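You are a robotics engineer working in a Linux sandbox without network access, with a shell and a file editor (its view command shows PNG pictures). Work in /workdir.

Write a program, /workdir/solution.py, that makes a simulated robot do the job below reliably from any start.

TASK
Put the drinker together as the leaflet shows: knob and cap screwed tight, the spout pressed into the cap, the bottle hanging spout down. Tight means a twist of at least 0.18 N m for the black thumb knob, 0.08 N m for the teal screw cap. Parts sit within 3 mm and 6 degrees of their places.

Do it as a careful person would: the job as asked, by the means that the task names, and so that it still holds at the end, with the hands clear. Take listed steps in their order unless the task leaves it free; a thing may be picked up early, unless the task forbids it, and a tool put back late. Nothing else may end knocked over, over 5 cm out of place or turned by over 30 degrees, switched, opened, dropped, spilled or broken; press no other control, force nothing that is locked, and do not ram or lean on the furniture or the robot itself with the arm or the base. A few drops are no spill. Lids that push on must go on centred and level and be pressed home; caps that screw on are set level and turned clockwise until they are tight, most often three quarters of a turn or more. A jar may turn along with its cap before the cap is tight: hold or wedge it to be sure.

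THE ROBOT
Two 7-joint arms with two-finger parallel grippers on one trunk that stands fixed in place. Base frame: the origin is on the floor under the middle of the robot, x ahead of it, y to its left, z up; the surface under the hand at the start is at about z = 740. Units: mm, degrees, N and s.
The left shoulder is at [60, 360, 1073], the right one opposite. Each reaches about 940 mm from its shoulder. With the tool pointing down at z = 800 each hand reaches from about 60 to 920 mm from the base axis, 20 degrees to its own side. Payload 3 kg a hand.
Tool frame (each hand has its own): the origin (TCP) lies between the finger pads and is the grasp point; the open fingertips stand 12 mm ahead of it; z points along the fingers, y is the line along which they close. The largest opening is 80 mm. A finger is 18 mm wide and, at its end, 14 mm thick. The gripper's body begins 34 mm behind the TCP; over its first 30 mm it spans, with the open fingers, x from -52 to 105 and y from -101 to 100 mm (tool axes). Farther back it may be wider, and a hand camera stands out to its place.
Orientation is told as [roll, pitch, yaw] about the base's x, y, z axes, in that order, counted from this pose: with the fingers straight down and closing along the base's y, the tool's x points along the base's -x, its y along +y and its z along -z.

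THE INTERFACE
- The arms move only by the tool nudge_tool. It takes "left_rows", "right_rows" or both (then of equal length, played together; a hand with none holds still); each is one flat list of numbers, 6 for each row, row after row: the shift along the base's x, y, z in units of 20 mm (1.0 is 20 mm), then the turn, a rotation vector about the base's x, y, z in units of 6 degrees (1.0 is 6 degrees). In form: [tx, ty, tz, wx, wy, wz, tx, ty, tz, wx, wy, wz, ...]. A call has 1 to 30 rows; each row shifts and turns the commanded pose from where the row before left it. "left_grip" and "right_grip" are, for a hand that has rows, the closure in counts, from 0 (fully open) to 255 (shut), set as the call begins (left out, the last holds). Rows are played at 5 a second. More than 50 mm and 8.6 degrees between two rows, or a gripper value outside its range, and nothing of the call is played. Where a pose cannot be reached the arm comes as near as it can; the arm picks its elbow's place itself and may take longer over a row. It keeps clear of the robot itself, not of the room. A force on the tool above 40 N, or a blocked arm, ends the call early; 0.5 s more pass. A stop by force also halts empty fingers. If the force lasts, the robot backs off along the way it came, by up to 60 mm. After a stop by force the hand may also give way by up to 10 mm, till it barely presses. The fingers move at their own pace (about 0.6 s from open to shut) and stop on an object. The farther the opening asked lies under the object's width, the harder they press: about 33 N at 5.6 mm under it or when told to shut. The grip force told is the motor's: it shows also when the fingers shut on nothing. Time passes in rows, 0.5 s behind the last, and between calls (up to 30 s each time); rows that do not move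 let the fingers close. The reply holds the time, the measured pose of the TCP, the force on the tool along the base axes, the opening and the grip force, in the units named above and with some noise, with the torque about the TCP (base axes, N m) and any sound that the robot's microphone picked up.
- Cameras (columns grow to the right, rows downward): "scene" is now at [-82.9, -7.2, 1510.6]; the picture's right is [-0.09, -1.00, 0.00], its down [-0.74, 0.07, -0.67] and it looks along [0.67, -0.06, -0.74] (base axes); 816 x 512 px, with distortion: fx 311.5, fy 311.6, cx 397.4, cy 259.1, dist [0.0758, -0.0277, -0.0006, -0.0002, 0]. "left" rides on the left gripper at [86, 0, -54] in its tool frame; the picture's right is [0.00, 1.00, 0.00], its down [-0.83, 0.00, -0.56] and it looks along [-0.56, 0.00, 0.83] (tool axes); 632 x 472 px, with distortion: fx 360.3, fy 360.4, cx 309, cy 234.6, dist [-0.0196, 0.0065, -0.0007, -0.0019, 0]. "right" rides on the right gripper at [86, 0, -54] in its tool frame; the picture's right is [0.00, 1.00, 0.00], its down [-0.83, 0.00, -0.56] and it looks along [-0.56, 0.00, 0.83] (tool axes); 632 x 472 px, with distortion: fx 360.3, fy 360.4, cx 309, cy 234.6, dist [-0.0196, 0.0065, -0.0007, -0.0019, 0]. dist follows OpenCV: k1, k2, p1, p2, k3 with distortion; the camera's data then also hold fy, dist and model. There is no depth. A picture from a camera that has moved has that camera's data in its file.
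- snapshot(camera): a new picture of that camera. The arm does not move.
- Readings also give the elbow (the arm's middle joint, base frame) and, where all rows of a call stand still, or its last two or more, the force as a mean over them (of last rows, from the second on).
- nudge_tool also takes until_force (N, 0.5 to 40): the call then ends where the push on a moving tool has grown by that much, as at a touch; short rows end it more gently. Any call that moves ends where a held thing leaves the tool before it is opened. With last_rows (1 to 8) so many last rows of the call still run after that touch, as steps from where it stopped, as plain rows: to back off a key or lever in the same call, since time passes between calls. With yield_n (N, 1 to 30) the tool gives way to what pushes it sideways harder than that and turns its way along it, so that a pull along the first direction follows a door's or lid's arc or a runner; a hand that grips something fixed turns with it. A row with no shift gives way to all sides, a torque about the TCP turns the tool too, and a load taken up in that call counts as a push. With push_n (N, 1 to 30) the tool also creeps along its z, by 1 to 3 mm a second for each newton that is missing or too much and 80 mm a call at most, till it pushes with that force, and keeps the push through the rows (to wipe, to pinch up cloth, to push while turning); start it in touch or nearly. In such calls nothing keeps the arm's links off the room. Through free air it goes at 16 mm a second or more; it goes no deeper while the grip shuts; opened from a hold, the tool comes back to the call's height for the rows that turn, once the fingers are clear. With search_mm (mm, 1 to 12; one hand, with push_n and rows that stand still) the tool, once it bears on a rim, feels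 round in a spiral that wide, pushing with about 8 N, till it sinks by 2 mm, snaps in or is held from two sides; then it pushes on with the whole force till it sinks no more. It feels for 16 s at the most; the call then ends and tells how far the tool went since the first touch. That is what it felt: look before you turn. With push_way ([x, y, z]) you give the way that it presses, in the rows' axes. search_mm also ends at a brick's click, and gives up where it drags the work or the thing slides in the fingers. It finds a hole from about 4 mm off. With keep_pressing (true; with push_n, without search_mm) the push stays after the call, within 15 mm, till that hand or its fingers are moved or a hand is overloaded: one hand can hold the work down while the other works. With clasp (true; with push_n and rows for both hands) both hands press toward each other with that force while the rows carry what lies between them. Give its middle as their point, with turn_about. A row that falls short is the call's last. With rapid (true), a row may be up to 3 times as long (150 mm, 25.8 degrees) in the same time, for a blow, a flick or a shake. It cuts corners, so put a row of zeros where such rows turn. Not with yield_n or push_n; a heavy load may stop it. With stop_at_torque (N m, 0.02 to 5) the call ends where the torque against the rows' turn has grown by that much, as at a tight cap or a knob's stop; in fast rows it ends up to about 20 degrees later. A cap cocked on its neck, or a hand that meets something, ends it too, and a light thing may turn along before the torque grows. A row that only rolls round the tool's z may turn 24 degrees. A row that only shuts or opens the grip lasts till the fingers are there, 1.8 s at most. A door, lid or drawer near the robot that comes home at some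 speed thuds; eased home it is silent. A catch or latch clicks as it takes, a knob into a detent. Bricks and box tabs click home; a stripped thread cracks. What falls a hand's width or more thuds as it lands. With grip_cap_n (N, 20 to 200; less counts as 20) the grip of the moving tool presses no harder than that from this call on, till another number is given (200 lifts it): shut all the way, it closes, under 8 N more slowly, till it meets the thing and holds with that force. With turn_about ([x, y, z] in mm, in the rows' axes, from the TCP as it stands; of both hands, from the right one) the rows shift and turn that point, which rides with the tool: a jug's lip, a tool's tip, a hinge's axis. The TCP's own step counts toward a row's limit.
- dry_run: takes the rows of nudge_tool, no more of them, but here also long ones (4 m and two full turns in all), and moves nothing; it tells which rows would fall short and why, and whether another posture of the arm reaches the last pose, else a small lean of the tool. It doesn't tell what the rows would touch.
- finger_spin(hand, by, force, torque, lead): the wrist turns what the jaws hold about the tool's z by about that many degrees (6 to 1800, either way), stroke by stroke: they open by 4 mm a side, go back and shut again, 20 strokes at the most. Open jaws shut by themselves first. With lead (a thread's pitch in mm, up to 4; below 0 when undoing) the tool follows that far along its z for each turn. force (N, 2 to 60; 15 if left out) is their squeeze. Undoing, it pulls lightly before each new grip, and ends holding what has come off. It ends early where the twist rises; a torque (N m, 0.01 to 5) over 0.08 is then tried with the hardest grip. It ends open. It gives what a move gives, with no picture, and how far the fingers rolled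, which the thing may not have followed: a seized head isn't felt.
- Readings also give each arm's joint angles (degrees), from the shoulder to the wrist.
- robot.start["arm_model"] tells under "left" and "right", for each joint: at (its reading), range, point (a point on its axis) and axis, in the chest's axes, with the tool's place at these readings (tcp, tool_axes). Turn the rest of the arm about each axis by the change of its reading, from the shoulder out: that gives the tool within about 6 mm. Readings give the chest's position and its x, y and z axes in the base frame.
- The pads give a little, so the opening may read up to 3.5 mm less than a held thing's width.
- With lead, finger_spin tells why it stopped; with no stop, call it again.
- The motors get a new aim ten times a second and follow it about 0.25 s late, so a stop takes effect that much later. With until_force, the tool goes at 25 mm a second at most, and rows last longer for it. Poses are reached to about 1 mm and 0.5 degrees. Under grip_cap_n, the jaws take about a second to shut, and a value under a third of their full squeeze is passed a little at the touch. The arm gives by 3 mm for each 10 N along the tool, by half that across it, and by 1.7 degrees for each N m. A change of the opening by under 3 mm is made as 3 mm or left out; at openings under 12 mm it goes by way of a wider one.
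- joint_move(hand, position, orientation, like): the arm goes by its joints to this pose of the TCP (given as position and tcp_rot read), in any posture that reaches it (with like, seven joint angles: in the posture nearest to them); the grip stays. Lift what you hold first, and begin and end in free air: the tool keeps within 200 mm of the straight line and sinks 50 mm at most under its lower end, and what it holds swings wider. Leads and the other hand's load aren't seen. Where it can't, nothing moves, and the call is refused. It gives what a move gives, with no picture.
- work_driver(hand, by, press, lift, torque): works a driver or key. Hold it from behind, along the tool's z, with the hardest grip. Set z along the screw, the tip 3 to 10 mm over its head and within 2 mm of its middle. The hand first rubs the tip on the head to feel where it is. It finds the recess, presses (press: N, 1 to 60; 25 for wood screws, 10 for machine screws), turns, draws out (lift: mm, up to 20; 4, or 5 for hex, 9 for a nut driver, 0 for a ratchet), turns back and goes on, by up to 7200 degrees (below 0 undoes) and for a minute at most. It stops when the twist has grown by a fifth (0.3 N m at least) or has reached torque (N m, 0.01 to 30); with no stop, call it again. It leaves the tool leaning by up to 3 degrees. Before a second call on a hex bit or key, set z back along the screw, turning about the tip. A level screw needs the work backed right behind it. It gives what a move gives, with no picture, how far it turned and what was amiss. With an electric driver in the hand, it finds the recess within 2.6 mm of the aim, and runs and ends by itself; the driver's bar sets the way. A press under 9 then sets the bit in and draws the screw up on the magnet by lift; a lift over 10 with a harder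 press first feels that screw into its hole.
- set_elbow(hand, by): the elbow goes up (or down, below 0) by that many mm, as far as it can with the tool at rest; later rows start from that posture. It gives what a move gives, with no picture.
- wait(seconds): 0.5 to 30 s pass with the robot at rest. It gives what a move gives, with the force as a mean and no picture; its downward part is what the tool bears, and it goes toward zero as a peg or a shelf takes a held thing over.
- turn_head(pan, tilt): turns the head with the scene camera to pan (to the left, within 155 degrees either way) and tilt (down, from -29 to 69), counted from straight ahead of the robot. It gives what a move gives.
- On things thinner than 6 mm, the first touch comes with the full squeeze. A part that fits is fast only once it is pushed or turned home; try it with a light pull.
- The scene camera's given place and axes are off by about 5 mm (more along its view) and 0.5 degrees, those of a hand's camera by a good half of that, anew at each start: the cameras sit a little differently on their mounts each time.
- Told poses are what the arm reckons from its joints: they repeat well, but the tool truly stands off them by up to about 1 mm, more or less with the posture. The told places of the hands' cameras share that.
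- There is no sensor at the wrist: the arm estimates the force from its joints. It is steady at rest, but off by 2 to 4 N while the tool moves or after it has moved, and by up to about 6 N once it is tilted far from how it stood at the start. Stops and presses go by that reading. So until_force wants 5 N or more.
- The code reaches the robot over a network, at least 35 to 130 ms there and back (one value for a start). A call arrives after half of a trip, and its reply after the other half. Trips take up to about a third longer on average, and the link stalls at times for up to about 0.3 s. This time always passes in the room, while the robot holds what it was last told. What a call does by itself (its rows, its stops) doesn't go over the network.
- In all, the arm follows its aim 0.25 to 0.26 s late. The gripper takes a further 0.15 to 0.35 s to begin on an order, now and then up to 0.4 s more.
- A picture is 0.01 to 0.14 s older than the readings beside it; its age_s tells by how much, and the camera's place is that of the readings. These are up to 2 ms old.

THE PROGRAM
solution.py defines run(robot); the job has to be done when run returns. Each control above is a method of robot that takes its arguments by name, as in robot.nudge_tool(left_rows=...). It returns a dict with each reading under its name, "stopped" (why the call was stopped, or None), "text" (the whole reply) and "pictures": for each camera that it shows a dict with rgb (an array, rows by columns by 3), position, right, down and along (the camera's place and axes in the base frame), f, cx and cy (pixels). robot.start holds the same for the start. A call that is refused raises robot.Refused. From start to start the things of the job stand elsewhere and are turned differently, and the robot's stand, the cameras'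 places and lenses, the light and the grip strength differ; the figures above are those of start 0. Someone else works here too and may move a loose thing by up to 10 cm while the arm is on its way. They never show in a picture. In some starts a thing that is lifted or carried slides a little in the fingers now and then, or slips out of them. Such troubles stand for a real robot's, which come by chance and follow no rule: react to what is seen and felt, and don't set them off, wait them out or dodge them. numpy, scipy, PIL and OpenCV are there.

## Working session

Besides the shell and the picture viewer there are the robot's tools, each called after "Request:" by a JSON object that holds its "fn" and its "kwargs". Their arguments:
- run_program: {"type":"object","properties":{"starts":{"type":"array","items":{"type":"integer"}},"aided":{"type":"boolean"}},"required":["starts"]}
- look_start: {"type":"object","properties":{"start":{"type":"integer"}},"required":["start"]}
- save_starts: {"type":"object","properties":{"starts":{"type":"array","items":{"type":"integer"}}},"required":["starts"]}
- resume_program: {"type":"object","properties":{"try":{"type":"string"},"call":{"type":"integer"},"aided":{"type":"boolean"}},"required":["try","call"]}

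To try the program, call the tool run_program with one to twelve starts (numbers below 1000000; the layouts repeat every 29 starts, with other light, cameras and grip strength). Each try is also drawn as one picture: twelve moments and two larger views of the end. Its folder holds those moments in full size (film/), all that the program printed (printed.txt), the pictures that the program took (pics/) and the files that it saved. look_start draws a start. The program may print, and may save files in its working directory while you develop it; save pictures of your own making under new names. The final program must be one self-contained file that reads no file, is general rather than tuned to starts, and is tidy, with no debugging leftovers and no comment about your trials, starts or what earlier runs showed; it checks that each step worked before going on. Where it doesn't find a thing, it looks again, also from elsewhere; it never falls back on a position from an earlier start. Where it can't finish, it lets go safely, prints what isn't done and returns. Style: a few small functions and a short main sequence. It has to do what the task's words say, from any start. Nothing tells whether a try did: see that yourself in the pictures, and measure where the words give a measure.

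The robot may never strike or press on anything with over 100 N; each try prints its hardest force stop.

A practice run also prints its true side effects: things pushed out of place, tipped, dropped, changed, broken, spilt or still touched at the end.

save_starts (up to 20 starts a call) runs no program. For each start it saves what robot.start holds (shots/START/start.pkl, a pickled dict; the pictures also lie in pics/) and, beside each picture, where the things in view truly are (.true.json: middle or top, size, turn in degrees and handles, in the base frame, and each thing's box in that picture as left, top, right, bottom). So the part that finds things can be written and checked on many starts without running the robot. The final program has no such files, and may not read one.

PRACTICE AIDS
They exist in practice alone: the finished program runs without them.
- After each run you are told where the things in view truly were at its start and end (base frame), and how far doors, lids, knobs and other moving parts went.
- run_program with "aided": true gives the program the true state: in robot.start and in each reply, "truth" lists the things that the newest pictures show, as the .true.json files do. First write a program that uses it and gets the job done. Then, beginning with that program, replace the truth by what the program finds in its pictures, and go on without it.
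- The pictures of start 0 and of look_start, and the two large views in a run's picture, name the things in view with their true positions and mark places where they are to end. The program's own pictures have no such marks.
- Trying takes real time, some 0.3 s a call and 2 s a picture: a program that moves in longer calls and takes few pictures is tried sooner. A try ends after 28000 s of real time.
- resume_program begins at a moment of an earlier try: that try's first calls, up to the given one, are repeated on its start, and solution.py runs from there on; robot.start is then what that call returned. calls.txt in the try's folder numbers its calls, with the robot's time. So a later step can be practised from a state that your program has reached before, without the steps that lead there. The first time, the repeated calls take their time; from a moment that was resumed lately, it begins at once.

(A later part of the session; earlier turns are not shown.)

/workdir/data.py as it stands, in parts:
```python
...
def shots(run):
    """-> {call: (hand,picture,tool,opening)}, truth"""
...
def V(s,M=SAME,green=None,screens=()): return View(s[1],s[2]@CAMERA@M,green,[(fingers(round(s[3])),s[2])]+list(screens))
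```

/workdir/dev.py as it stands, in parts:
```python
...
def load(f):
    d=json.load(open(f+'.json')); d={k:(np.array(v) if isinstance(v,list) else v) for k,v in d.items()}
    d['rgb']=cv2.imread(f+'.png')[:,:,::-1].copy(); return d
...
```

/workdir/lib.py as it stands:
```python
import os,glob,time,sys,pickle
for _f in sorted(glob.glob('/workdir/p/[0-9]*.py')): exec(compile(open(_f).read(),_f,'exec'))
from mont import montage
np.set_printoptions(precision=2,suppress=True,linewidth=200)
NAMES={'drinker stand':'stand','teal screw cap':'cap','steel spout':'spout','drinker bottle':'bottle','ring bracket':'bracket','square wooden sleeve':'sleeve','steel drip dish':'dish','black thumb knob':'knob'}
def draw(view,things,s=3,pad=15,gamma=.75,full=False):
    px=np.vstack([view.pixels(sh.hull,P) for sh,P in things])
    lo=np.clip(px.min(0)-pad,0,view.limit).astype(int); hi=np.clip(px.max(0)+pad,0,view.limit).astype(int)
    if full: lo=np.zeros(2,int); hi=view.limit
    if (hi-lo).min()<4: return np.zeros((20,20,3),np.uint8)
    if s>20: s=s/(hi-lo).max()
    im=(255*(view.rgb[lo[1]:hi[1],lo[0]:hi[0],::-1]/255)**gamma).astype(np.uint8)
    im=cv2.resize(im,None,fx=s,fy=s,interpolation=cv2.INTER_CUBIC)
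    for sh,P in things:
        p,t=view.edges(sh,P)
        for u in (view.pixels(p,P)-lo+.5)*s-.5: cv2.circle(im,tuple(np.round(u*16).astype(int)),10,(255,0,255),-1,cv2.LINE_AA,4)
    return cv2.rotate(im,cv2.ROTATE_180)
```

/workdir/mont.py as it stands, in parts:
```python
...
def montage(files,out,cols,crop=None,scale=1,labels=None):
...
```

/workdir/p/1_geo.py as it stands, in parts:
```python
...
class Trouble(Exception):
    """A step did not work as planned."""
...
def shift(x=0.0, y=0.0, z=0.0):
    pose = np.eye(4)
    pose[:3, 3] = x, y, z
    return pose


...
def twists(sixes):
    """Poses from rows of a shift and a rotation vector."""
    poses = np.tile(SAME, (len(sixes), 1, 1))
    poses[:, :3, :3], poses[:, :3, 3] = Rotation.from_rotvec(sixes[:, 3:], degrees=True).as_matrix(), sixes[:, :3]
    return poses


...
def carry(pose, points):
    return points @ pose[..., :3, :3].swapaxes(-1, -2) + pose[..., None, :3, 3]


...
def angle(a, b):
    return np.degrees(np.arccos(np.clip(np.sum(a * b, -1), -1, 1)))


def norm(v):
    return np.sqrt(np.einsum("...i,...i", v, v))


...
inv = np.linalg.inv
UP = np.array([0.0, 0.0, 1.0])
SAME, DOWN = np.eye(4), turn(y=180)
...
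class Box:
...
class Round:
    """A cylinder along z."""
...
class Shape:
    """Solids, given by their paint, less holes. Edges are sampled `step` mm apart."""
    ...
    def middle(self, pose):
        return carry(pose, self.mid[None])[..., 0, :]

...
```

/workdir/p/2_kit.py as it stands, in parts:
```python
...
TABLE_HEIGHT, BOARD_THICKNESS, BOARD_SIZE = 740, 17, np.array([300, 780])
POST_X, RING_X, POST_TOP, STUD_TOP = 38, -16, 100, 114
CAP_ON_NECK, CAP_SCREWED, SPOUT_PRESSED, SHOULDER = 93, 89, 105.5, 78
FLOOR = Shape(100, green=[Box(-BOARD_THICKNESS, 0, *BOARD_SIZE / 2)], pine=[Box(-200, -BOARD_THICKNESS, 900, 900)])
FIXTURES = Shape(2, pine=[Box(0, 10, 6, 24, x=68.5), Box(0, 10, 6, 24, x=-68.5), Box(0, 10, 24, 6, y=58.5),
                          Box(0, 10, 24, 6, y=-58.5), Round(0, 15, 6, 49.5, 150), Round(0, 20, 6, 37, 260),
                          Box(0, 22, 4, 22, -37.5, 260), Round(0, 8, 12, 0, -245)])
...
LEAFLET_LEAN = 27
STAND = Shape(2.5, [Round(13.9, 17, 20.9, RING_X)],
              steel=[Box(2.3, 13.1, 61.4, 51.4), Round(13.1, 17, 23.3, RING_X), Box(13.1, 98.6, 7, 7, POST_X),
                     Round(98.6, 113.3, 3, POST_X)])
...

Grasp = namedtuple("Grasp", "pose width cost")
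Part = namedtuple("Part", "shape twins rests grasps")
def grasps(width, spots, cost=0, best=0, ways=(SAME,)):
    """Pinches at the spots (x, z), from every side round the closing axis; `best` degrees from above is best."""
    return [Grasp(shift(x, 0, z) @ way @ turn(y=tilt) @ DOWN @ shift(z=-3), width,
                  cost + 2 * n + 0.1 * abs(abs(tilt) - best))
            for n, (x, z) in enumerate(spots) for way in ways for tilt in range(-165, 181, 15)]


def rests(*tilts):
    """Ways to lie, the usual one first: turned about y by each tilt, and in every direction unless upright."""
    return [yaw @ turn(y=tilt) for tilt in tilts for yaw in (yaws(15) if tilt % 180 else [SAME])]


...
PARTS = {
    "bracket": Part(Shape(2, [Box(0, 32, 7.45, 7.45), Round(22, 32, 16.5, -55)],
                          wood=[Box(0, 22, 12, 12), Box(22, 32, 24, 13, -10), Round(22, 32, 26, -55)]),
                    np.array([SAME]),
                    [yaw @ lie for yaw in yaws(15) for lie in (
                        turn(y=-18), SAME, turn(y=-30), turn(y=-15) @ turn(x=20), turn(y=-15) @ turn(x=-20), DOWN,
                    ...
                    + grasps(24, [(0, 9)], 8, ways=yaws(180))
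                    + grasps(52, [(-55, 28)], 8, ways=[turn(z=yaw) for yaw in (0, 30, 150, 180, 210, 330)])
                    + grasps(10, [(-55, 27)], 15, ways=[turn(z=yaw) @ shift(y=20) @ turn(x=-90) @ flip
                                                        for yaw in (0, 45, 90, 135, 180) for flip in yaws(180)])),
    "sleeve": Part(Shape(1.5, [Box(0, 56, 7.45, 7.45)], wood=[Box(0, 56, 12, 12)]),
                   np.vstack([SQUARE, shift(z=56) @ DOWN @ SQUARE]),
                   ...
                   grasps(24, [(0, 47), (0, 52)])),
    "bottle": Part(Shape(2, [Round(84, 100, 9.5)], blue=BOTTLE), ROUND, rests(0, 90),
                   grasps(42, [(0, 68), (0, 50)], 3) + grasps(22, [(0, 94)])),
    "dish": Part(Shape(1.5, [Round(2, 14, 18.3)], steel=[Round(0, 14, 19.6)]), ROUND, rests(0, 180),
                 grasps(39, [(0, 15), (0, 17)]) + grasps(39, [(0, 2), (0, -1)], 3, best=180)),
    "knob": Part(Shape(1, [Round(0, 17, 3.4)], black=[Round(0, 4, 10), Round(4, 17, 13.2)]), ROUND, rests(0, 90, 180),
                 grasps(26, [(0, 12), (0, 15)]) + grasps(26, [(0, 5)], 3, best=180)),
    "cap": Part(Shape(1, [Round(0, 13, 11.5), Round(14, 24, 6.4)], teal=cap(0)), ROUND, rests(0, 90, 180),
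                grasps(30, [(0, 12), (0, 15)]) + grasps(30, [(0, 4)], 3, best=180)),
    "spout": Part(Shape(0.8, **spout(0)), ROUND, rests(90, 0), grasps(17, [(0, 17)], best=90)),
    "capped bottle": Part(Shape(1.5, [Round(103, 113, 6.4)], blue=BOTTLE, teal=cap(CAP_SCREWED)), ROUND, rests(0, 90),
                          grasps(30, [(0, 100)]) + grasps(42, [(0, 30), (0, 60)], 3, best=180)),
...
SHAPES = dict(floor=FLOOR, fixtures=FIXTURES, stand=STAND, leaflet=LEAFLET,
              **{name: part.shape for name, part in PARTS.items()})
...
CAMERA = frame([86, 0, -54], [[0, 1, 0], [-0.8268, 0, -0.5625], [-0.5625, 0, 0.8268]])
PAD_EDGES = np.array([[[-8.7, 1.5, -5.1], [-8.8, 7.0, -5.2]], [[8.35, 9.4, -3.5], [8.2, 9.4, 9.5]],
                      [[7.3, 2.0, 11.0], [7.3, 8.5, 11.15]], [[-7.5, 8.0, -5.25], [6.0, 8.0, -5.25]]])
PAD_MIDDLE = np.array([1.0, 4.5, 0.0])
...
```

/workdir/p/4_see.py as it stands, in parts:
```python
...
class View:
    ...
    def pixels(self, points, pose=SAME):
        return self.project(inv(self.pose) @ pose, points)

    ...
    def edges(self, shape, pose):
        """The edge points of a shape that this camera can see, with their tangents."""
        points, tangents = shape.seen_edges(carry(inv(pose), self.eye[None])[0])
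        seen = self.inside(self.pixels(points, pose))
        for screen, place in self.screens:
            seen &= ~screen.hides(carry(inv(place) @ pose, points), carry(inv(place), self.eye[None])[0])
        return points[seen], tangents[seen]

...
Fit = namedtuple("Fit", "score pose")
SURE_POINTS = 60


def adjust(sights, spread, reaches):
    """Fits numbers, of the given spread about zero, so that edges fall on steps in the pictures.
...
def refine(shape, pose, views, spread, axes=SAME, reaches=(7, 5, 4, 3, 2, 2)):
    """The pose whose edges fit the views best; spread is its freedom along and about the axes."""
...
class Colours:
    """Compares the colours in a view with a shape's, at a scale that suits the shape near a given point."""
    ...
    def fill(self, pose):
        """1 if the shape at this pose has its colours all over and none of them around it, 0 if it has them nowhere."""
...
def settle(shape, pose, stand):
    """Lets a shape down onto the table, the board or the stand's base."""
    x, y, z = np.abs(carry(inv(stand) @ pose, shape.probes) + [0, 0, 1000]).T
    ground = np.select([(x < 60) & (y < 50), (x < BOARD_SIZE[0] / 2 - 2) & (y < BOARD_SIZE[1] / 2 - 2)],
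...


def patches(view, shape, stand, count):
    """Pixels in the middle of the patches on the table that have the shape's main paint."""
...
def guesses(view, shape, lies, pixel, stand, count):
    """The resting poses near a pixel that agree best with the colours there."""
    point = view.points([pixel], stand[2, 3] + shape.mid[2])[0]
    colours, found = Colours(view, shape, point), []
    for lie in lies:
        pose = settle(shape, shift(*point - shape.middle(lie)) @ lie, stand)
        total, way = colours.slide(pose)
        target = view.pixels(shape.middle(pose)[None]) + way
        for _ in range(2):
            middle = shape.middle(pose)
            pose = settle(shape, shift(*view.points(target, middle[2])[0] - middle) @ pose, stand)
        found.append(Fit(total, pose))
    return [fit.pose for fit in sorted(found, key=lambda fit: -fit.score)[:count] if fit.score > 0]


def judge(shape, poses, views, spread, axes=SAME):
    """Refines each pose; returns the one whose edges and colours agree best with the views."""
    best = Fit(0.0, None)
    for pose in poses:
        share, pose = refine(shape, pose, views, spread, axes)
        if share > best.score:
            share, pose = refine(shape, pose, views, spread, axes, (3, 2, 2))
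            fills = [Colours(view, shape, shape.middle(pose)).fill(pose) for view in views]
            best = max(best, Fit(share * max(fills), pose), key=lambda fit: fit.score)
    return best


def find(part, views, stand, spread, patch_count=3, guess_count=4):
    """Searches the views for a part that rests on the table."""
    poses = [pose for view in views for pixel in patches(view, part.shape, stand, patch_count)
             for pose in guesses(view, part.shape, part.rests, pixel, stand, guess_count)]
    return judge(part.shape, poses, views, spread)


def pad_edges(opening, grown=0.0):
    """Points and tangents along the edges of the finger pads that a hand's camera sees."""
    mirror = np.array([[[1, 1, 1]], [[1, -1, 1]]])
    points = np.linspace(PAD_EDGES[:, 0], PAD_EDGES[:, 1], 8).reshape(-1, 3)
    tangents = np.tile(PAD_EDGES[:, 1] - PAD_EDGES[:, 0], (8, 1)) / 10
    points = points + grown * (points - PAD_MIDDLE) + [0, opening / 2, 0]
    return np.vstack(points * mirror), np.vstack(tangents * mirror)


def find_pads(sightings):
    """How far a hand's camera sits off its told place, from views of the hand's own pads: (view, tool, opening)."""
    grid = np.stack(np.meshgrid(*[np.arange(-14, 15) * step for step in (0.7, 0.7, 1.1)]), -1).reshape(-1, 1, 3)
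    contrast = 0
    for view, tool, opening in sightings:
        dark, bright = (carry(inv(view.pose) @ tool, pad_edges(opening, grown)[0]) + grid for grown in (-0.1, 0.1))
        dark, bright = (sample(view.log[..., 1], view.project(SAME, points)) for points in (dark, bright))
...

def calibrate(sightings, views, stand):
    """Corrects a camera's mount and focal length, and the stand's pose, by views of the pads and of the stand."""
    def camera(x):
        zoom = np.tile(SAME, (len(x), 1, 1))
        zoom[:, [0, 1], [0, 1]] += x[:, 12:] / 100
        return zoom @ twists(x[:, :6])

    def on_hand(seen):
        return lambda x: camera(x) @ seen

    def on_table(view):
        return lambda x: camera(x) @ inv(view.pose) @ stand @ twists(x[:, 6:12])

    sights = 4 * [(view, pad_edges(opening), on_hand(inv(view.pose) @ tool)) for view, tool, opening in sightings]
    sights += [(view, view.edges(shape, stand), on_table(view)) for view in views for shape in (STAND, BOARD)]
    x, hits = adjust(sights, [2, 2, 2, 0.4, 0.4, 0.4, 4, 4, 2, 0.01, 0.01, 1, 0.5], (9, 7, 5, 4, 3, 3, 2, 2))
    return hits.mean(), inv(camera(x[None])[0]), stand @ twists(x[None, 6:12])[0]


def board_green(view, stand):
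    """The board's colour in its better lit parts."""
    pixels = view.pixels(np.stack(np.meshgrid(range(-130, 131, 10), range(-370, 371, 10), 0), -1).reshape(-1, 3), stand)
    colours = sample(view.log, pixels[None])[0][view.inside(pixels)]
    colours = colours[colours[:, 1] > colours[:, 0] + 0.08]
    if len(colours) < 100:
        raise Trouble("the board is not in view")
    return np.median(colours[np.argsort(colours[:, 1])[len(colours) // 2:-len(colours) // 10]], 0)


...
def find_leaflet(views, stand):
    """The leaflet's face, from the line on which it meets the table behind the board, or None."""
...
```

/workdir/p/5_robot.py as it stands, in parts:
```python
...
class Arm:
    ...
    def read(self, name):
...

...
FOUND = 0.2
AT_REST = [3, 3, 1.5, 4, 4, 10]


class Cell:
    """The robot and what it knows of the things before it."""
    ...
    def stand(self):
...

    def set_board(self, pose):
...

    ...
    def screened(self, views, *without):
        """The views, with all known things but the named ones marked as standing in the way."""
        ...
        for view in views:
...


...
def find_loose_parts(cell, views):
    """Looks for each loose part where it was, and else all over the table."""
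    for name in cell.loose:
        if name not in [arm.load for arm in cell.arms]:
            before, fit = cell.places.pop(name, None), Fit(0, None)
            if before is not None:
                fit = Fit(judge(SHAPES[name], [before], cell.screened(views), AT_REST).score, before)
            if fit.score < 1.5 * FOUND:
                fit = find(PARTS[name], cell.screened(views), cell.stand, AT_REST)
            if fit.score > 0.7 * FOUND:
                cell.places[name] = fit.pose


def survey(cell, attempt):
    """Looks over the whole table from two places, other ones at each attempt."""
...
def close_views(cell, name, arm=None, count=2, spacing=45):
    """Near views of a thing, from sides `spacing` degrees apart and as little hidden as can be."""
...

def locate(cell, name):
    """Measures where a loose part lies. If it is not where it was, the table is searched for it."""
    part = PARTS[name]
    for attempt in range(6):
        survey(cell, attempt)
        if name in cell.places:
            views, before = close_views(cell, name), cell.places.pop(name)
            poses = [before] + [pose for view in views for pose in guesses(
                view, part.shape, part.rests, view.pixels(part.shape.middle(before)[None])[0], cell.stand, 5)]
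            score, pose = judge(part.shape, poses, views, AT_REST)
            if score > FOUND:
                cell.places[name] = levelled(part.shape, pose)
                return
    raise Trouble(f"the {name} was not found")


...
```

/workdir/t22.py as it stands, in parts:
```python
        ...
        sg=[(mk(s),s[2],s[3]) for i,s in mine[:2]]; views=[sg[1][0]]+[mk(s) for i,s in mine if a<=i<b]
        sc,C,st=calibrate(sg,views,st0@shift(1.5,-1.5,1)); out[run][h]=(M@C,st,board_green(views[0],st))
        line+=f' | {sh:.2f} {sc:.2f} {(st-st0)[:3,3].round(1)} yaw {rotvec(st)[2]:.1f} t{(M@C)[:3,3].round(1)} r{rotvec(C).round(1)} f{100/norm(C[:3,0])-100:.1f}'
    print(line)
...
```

View /workdir/v/a.png

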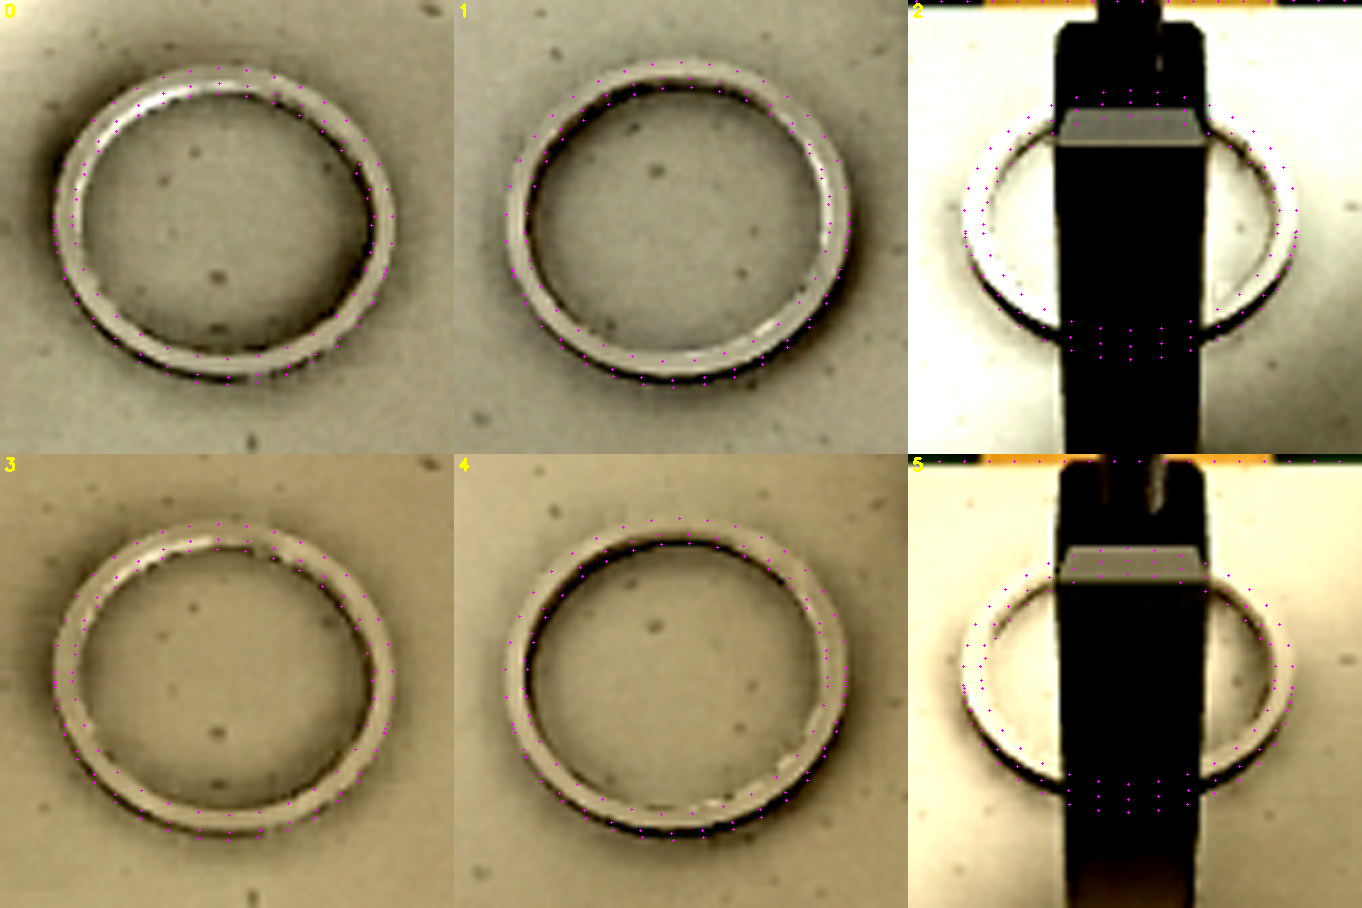

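```bash
cd /workdir; python3 - <<'E'
s=open('p/2_kit.py').read()
a=s.index('STAND = Shape('); b=s.index('Grasp = namedtuple')
s=s[:a]+'''STAND = Shape(2.5, [Round(13.2, 15.8, 20.6, RING_X)],
              steel=[Box(0.9, 12.5, 61.3, 51.3), Round(12.5, 15.8, 23.5, RING_X), Box(12.5, 97.9, 7, 7, POST_X),
                     Round(97.9, 112.8, 3, POST_X)])
BOARD = Shape(6, green=[Box(-BOARD_THICKNESS, -0.8, *BOARD_SIZE / 2 - 0.3)])
BOTTLE = [Round(0.5, SHOULDER, 20.8), Round(SHOULDER, 85.3, 15.2), Round(85.3, 99.7, 11)]


def cap(z):
    return [Round(z, z + 14.9, 15), Round(z + 14.9, z + 23.7, 9.9)]


def spout(z):
    return dict(red=[Round(z, z + 7.8, 5.6), Round(z + 7.8, z + 17.8, 8.35)], steel=[Round(z + 17.8, z + 41.2, 2.9)])


'''+s[b:]
s=s.replace("Box(0, 10, 6, 24, x=68.5), Box(0, 10, 6, 24, x=-68.5), Box(0, 10, 24, 6, y=58.5),\n                          Box(0, 10, 24, 6, y=-58.5)","Box(0, 10, 6, 24, x=68.3), Box(0, 10, 6, 24, x=-68.3), Box(0, 10, 24, 6, y=58.3),\n                          Box(0, 10, 24, 6, y=-58.3)")
s=s.replace("[Box(0, 32, 7.45, 7.45), Round(22, 32, 16.5, -55)]","[Box(0, 32, 7.4, 7.4), Round(22, 32, 16.4, -54)]").replace("Round(22, 32, 26, -55)","Round(22, 32, 25.9, -54)").replace("(-55, 28)","(-54, 28)").replace("(-55, 27)","(-54, 27)")
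s=s.replace("Shape(1.5, [Box(0, 56, 7.45, 7.45)]","Shape(1.5, [Box(0, 56, 7.4, 7.4)]").replace("[Round(84, 100, 9.5)]","[Round(85, 100, 9.4)]")
s=s.replace("Shape(1.5, [Round(2, 14, 18.3)], steel=[Round(0, 14, 19.6)])","Shape(1.5, [Round(1.5, 14, 18.1)], steel=[Round(0.5, 13.7, 19.5)])").replace("grasps(39, [(0, 15), (0, 17)])","grasps(39, [(0, 14), (0, 16)])")
s=s.replace("Shape(1, [Round(0, 17, 3.4)], black=[Round(0, 4, 10), Round(4, 17, 13.2)])","Shape(1, [Round(0, 17, 3.5)], black=[Round(0, 4, 10), Round(4, 16.8, 13.1)])")
s=s.replace("Round(14, 24, 6.4)","Round(14, 24, 6.6)").replace("Round(103, 113, 6.4)","Round(103, 113, 6.6)")
s=s.replace('''[[7.3, 2.0, 11.0], [7.3, 8.5, 11.15]], [[-7.5, 8.0, -5.25], [6.0, 8.0, -5.25]]])''','''[[7.5, 2.0, 10.7], [7.5, 8.5, 10.85]], [[-7.3, 8.0, -5.55], [6.2, 8.0, -5.55]]])''').replace("[[[-8.7, 1.5, -5.1], [-8.8, 7.0, -5.2]], [[8.35, 9.4, -3.5], [8.2, 9.4, 9.5]],","[[[-8.5, 1.5, -5.4], [-8.6, 7.0, -5.5]], [[8.55, 9.4, -3.8], [8.4, 9.4, 9.2]],")
open('p/2_kit.py','w').write(s)
s=open('p/4_see.py').read()
a=s.index('def calibrate('); b=s.index('def board_green')
s=s[:a]+'''def calibrate(sightings, views, stand):
    """The remaining error of a camera's mount, and the stand's pose, from views of the pads and of the stand."""
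    def on_hand(seen):
        return lambda x: twists(x[:, :6]) @ seen

    def on_table(view):
        return lambda x: twists(x[:, :6]) @ inv(view.pose) @ stand @ twists(x[:, 6:])

    sights = 4 * [(view, pad_edges(opening), on_hand(inv(view.pose) @ tool)) for view, tool, opening in sightings]
    sights += [(view, view.edges(shape, stand), on_table(view)) for view in views for shape in (STAND, BOARD)]
    x, _ = adjust(sights, [1, 1, 1, 0.2, 0.2, 0.2, 4, 4, 2, 0.01, 0.01, 1], (9, 7, 5, 4, 3, 3, 2, 2))
    mount, move = twists(x.reshape(2, 6))
    return inv(mount), stand @ move


'''+s[b:]
open('p/4_see.py','w').write(s)
s=open('t22.py').read()
s=s.replace("sc,C,st=calibrate(","sc=0; C,st=calibrate(").replace(" f{100/norm(C[:3,0])-100:.1f}","").replace(" {sc:.2f}","")
open('t22.py','w').write(s)
E
python3 t22.py | cut -c1-170
cat > t26.py <<'E'
"""finder benchmark"""
from data import *
cal=pickle.load(open('v/cal.pkl','rb')); ims=[]; lab=[]; stats=[]
if len(sys.argv)>2: exec(sys.argv[2])
class C: pass
for run,c in list(cal.items())[int(sys.argv[1])::2]:
    S,T=shots(run); marks=pickle.load(open(run+'/marks.pkl','rb')); mk=lambda s:V(s,c[s[0]][0],c[s[0]][2])
    cell=Cell.__new__(Cell); cell.arms=[]; cell.places={}; cell.set_board(c['right'][1]); cell.loose=list(PARTS)[:7]
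    views=[mk([s for s in S.values() if s[0]==h][1]) for h in('left','right')]
    for v in views: v.screens.append(v.screens[0])
    lf=find_leaflet(views,cell.stand)
    if lf is not None: cell.places['leaflet']=lf
    t0=time.time(); find_loose_parts(cell,views); line=run[-2:]+f' {time.time()-t0:.0f}s'+(' NOLEAF' if lf is None else '')
    for name,a,b in sorted(marks[2:]):
        t=T[name]; sh=SHAPES[name]; P=cell.places.get(name); vs=[mk(s) for i,s in S.items() if a<=i<b]
        for v in vs: v.screens.append(v.screens[0])
        def ev(P):
            if P is None: return 99,99
            ti=angle(P[:3,2],UP); d=abs(ti-t['tilt'])
            return norm(carry(P,np.array([[0,0,sh.mid[2]]]) if name!='bracket' else sh.mid[None])[0]-t['centre']),min(d,abs(180-ti-t['tilt'])) if name=='sleeve' else d
        e,d=ev(P); s0=0 if P is None else judge(sh,[P],cell.screened(views,name),AT_REST).score; line+=f' |{name[:3]} {s0:.2f}'+(f' FAR{e:.0f}/{d:.0f}' if e>5 or d>15 else '')
        if e>15: cell.places[name]=shift(*t['centre']-sh.mid)
        sc,P=measure(cell,name,cell.screened(vs,name)); e2,d2=ev(P); line+=f' {sc:.2f}'+(f' NEAR{e2:.1f}/{d2:.0f}' if e2>1.7 or d2>4 else ''); cell.places[name]=P; stats.append((e,d,e2,d2))
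        if e2>1.7 or d2>4: ims+=[draw(v,[(sh,P)],170) for v in vs]; lab+=[f'{run[-2:]} {name}']*2
    print(line,flush=True)
st=np.array(stats); print('far bad',((st[:,0]>5)|(st[:,1]>15)).sum(),'near bad',((st[:,2]>1.7)|(st[:,3]>4)).sum(),'median',np.median(st,0))
if ims: montage(ims,f'v/b{sys.argv[1]}.png',8,labels=lab)
E
python3 - <<'E'
s=open('/workdir/p/5_robot.py').read()
a=s.index('def locate(')
s=s[:a]+'''def measure(cell, name, views):
    """Fits a part to near views of the place where it was seen, in whichever way it lies there."""
    part, before = PARTS[name], cell.places[name]
    poses = [pose for view in views for pose in guesses(
        view, part.shape, part.rests, view.pixels(part.shape.middle(before)[None])[0], cell.stand, 5)]
    return judge_resting(part, [before] + poses, views, cell.stand)


def locate(cell, name):
    """Measures where a loose part lies. If it is not where it was, the table is searched for it."""
    for attempt in range(6):
        survey(cell, attempt)
        if name in cell.places:
            score, cell.places[name] = measure(cell, name, close_views(cell, name))
            if score > FOUND:
                return
            del cell.places[name]
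    raise Trouble(f"the {name} was not found")
'''
s=s.replace("fit = find(PARTS[name], cell.screened(views), cell.stand, AT_REST)","fit = find(PARTS[name], cell.screened(views), cell.stand)").replace("AT_REST = [3, 3, 1.5, 4, 4, 10]\n","")
open('/workdir/p/5_robot.py','w').write(s)
s=open('/workdir/p/4_see.py').read()
a=s.index('def judge('); b=s.index('def pad_edges')
s=s[:a]+'''def judge(shape, poses, views, spread, axes=SAME):
    """Refines each pose; returns the one whose edges and colours agree best with the views."""
    best = Fit(0.0, None)
    for pose in poses:
        share, pose = refine(shape, pose, views, spread, axes)
        if share > 0.8 * best.score:
            share, pose = refine(shape, pose, views, spread, axes, (3, 2, 2))
            fills = [Colours(view, shape, shape.middle(pose)).fill(pose) for view in views]
            best = max(best, Fit(share * max(fills), pose), key=lambda fit: fit.score)
    return best


def judge_resting(part, poses, views, stand):
    """The best of the poses of a part that lies on something. A level or usual way to lie counts for more."""
    best = Fit(0.0, None)
    for pose in poses:
        plumb = abs(pose[2, 2]) > 0.999 and len(part.twins) > 1
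        score, pose = judge(part.shape, [pose], views, UPRIGHT if plumb else AT_REST)
        if pose is not None:
            afloat = abs(settle(part.shape, pose, stand)[2, 3] - pose[2, 3])
            usual = (pose @ part.twins)[:, 2, 2] - part.rests[0][2, 2]
            score *= (1 if np.abs(usual).min() < 0.3 else 0.8) * (0.75 + 0.25 * np.exp(-(afloat / 4) ** 2))
            best = max(best, Fit(score, pose), key=lambda fit: fit.score)
    return best


def find(part, views, stand):
    """Searches the views for a part that rests on the table."""
    poses = [pose for view in views for pixel in patches(view, part.shape, stand, 4)
             for pose in guesses(view, part.shape, part.rests, pixel, stand, 4)]
    return judge_resting(part, poses, views, stand)


'''+s[b:]
s=s.replace("SURE_POINTS = 60\n","SURE_POINTS = 60\nAT_REST, UPRIGHT = [3, 3, 0.7, 3, 3, 10], [3, 3, 0.4, 0.1, 0.1, 10]\n")
s=s.replace('''    return [fit.pose for fit in sorted(found, key=lambda fit: -fit.score)[:count] if fit.score > 0]''','''    ranked = sorted(found, key=lambda fit: -fit.score)
    usual = [fit for fit in ranked[count:] if fit.pose[2, 2] > 0.9 * lies[0][2, 2] > 0.5]
    return [fit.pose for fit in ranked[:count] + usual[:2] if fit.score > 0]''')
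open('/workdir/p/4_see.py','w').write(s)
E
cat > r26.sh <<'E'
python3 t26.py 0 "$@" > /tmp/a0 & python3 t26.py 1 "$@" > /tmp/a1; wait; cat /tmp/a0 /tmp/a1
E
time bash r26.sh
```

```text
58 | 0.92 [ 0.4  1.1 -0.5] yaw 0.0 t[0.5 0.8 4. ] r[ 0.   0.3 -0.2] | 0.93 [ 0.   1.2 -0.1] yaw 0.0 t[ 1.6 -1.7 -2.1] r[-0.2  0.1 -0.2]
59 | 0.95 [-0.7 -0.3  0.1] yaw 0.1 t[-1.2 -1.4  4.4] r[ 0.2  0.1 -0. ] | 0.95 [0.1 0.3 0.1] yaw -0.0 t[-1.4 -0.5 -1.4] r[ 0.  -0.1  0.1]
60 | 0.94 [-0.2 -0.  -0.1] yaw 0.1 t[-0.5  0.2 -1.6] r[-0.   0.3 -0.1] | 0.96 [0.4 0.3 0.4] yaw 0.1 t[-2.7  0.1  2.8] r[ 0.2  0.1 -0. ]
62 | 0.96 [-0.1  0.2 -0.3] yaw 0.1 t[-0.6  0.7  1.6] r[-0.1  0.1 -0. ] | 0.95 [0.1 0.4 0.2] yaw -0.0 t[-0.1  2.5  7.1] r[ 0. -0.  0.]
64 | 0.93 [0.1 0.4 0.8] yaw 0.2 t[2.3 0.2 2.6] r[-0.4  0.1  0. ] | 0.95 [0.1 0.1 0.3] yaw -0.0 t[1.3 0.5 0.7] r[-0.3  0.1 -0. ]
68 | 0.94 [-0.3  0.2 -0. ] yaw 0.1 t[-1.3  0.8  1. ] r[ 0.2  0.3 -0.1] | 0.91 [ 0.1  1.2 -0.1] yaw -0.0 t[ 2.3 -1.   5. ] r[ 0.2  0.  -0.1]
71 | 0.94 [-0.   0.4 -0.1] yaw 0.1 t[-0.6  1.3  1.4] r[0.2 0.2 0. ] | 0.90 [1.1 1.2 0.7] yaw 0.1 t[ 0.1  1.4 -4.6] r[-0.1  0.1 -0. ]
78 | 0.94 [-0.2  0.1 -0.2] yaw 0.1 t[1.3 2.5 2.2] r[ 0.2 -0.   0.1] | 0.95 [-0.7  1.4  0.2] yaw 0.0 t[ 2.4 -0.3 -3.4] r[0.1 0.  0. ]
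79 | 0.94 [-0.3  0.1 -0. ] yaw 0.1 t[ 1.2  0.6 -1.8] r[0.3 0.  0.1] | 0.94 [-0.5 -0.1 -0.7] yaw 0.0 t[-2.7 -0.1 -2.3] r[ 0.1 -0.   0. ]
82 | 0.94 [-0.5  0.2 -0. ] yaw 0.1 t[-1.5 -0.4  3.2] r[ 0.1 -0.  -0.1] | 0.96 [0.6 0.6 0.3] yaw 0.0 t[0.4 3.4 1. ] r[-0.3  0.  -0. ]
83 | 0.96 [ 0.1 -0.   0.1] yaw 0.1 t[ 0.1 -1.   3.5] r[ 0.1 -0.  -0. ] | 0.92 [0.4 0.2 0.2] yaw 0.0 t[-2.4  2.4 -0.4] r[ 0.   0.2 -0.1]
58 5s |bot 0.47 0.59 |bra 0.50 0.66 |cap 0.68 0.61 |dis 0.66 0.49 |kno 0.59 0.60 |sle 0.00 FAR99/99 0.60 |spo 0.68 0.69
60 8s |bot 0.51 0.62 |bra 0.54 0.70 |cap 0.75 0.59 |dis 0.42 0.44 |kno 0.59 0.63 |sle 0.60 0.61 |spo 0.54 0.64
64 5s |bot 0.68 0.60 |bra 0.64 0.66 |cap 0.66 0.56 |dis 0.56 0.45 |kno 0.32 0.50 |sle 0.57 0.63 |spo 0.49 0.58
71 6s |bot 0.36 0.45 NEAR1.8/0 |bra 0.61 0.57 |cap 0.53 0.51 |dis 0.46 0.35 NEAR1.9/0 |kno 0.32 0.50 |sle 0.45 0.59 |spo 0.43 0.45
79 8s |bot 0.46 0.64 |bra 0.51 0.69 |cap 0.42 0.65 |dis 0.59 0.47 |kno 0.45 FAR2/180 0.43 NEAR3.3/180 |sle 0.55 0.58 |spo 0.53 0.59
83 7s |bot 0.47 0.47 |bra 0.64 0.67 |cap 0.63 0.53 |dis 0.62 0.47 |kno 0.35 0.54 |sle 0.51 0.69 |spo 0.52 0.55
far bad 2 near bad 3 median [1.12 0.03 0.7  0.03]
59 7s |bot 0.58 0.68 |bra 0.50 0.71 |cap 0.63 0.67 |dis 0.19 FAR131/0 0.47 |kno 0.61 0.52 |sle 0.57 0.58 |spo 0.44 0.64
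62 8s |bot 0.58 0.67 |bra 0.51 0.65 |cap 0.69 0.53 |dis 0.45 0.47 |kno 0.53 0.61 |sle 0.63 0.54 |spo 0.57 0.49 NEAR1.1/5
68 6s |bot 0.41 0.59 |bra 0.55 0.63 |cap 0.44 0.47 |dis 0.51 0.48 |kno 0.51 0.61 |sle 0.55 0.53 |spo 0.53 0.58
78 6s |bot 0.62 0.60 |bra 0.59 0.71 |cap 0.69 0.62 |dis 0.51 0.49 |kno 0.55 0.59 |sle 0.59 0.67 |spo 0.53 0.60
82 7s |bot 0.50 0.63 |bra 0.50 0.60 |cap 0.59 0.64 |dis 0.21 FAR443/0 0.35 |kno 0.00 FAR99/99 0.57 |sle 0.43 0.57 |spo 0.55 0.59
far bad 3 near bad 1 median [0.96 0.02 0.61 0.03]
real	1m39.745s
user	2m59.982s
sys	0m0.589s
```

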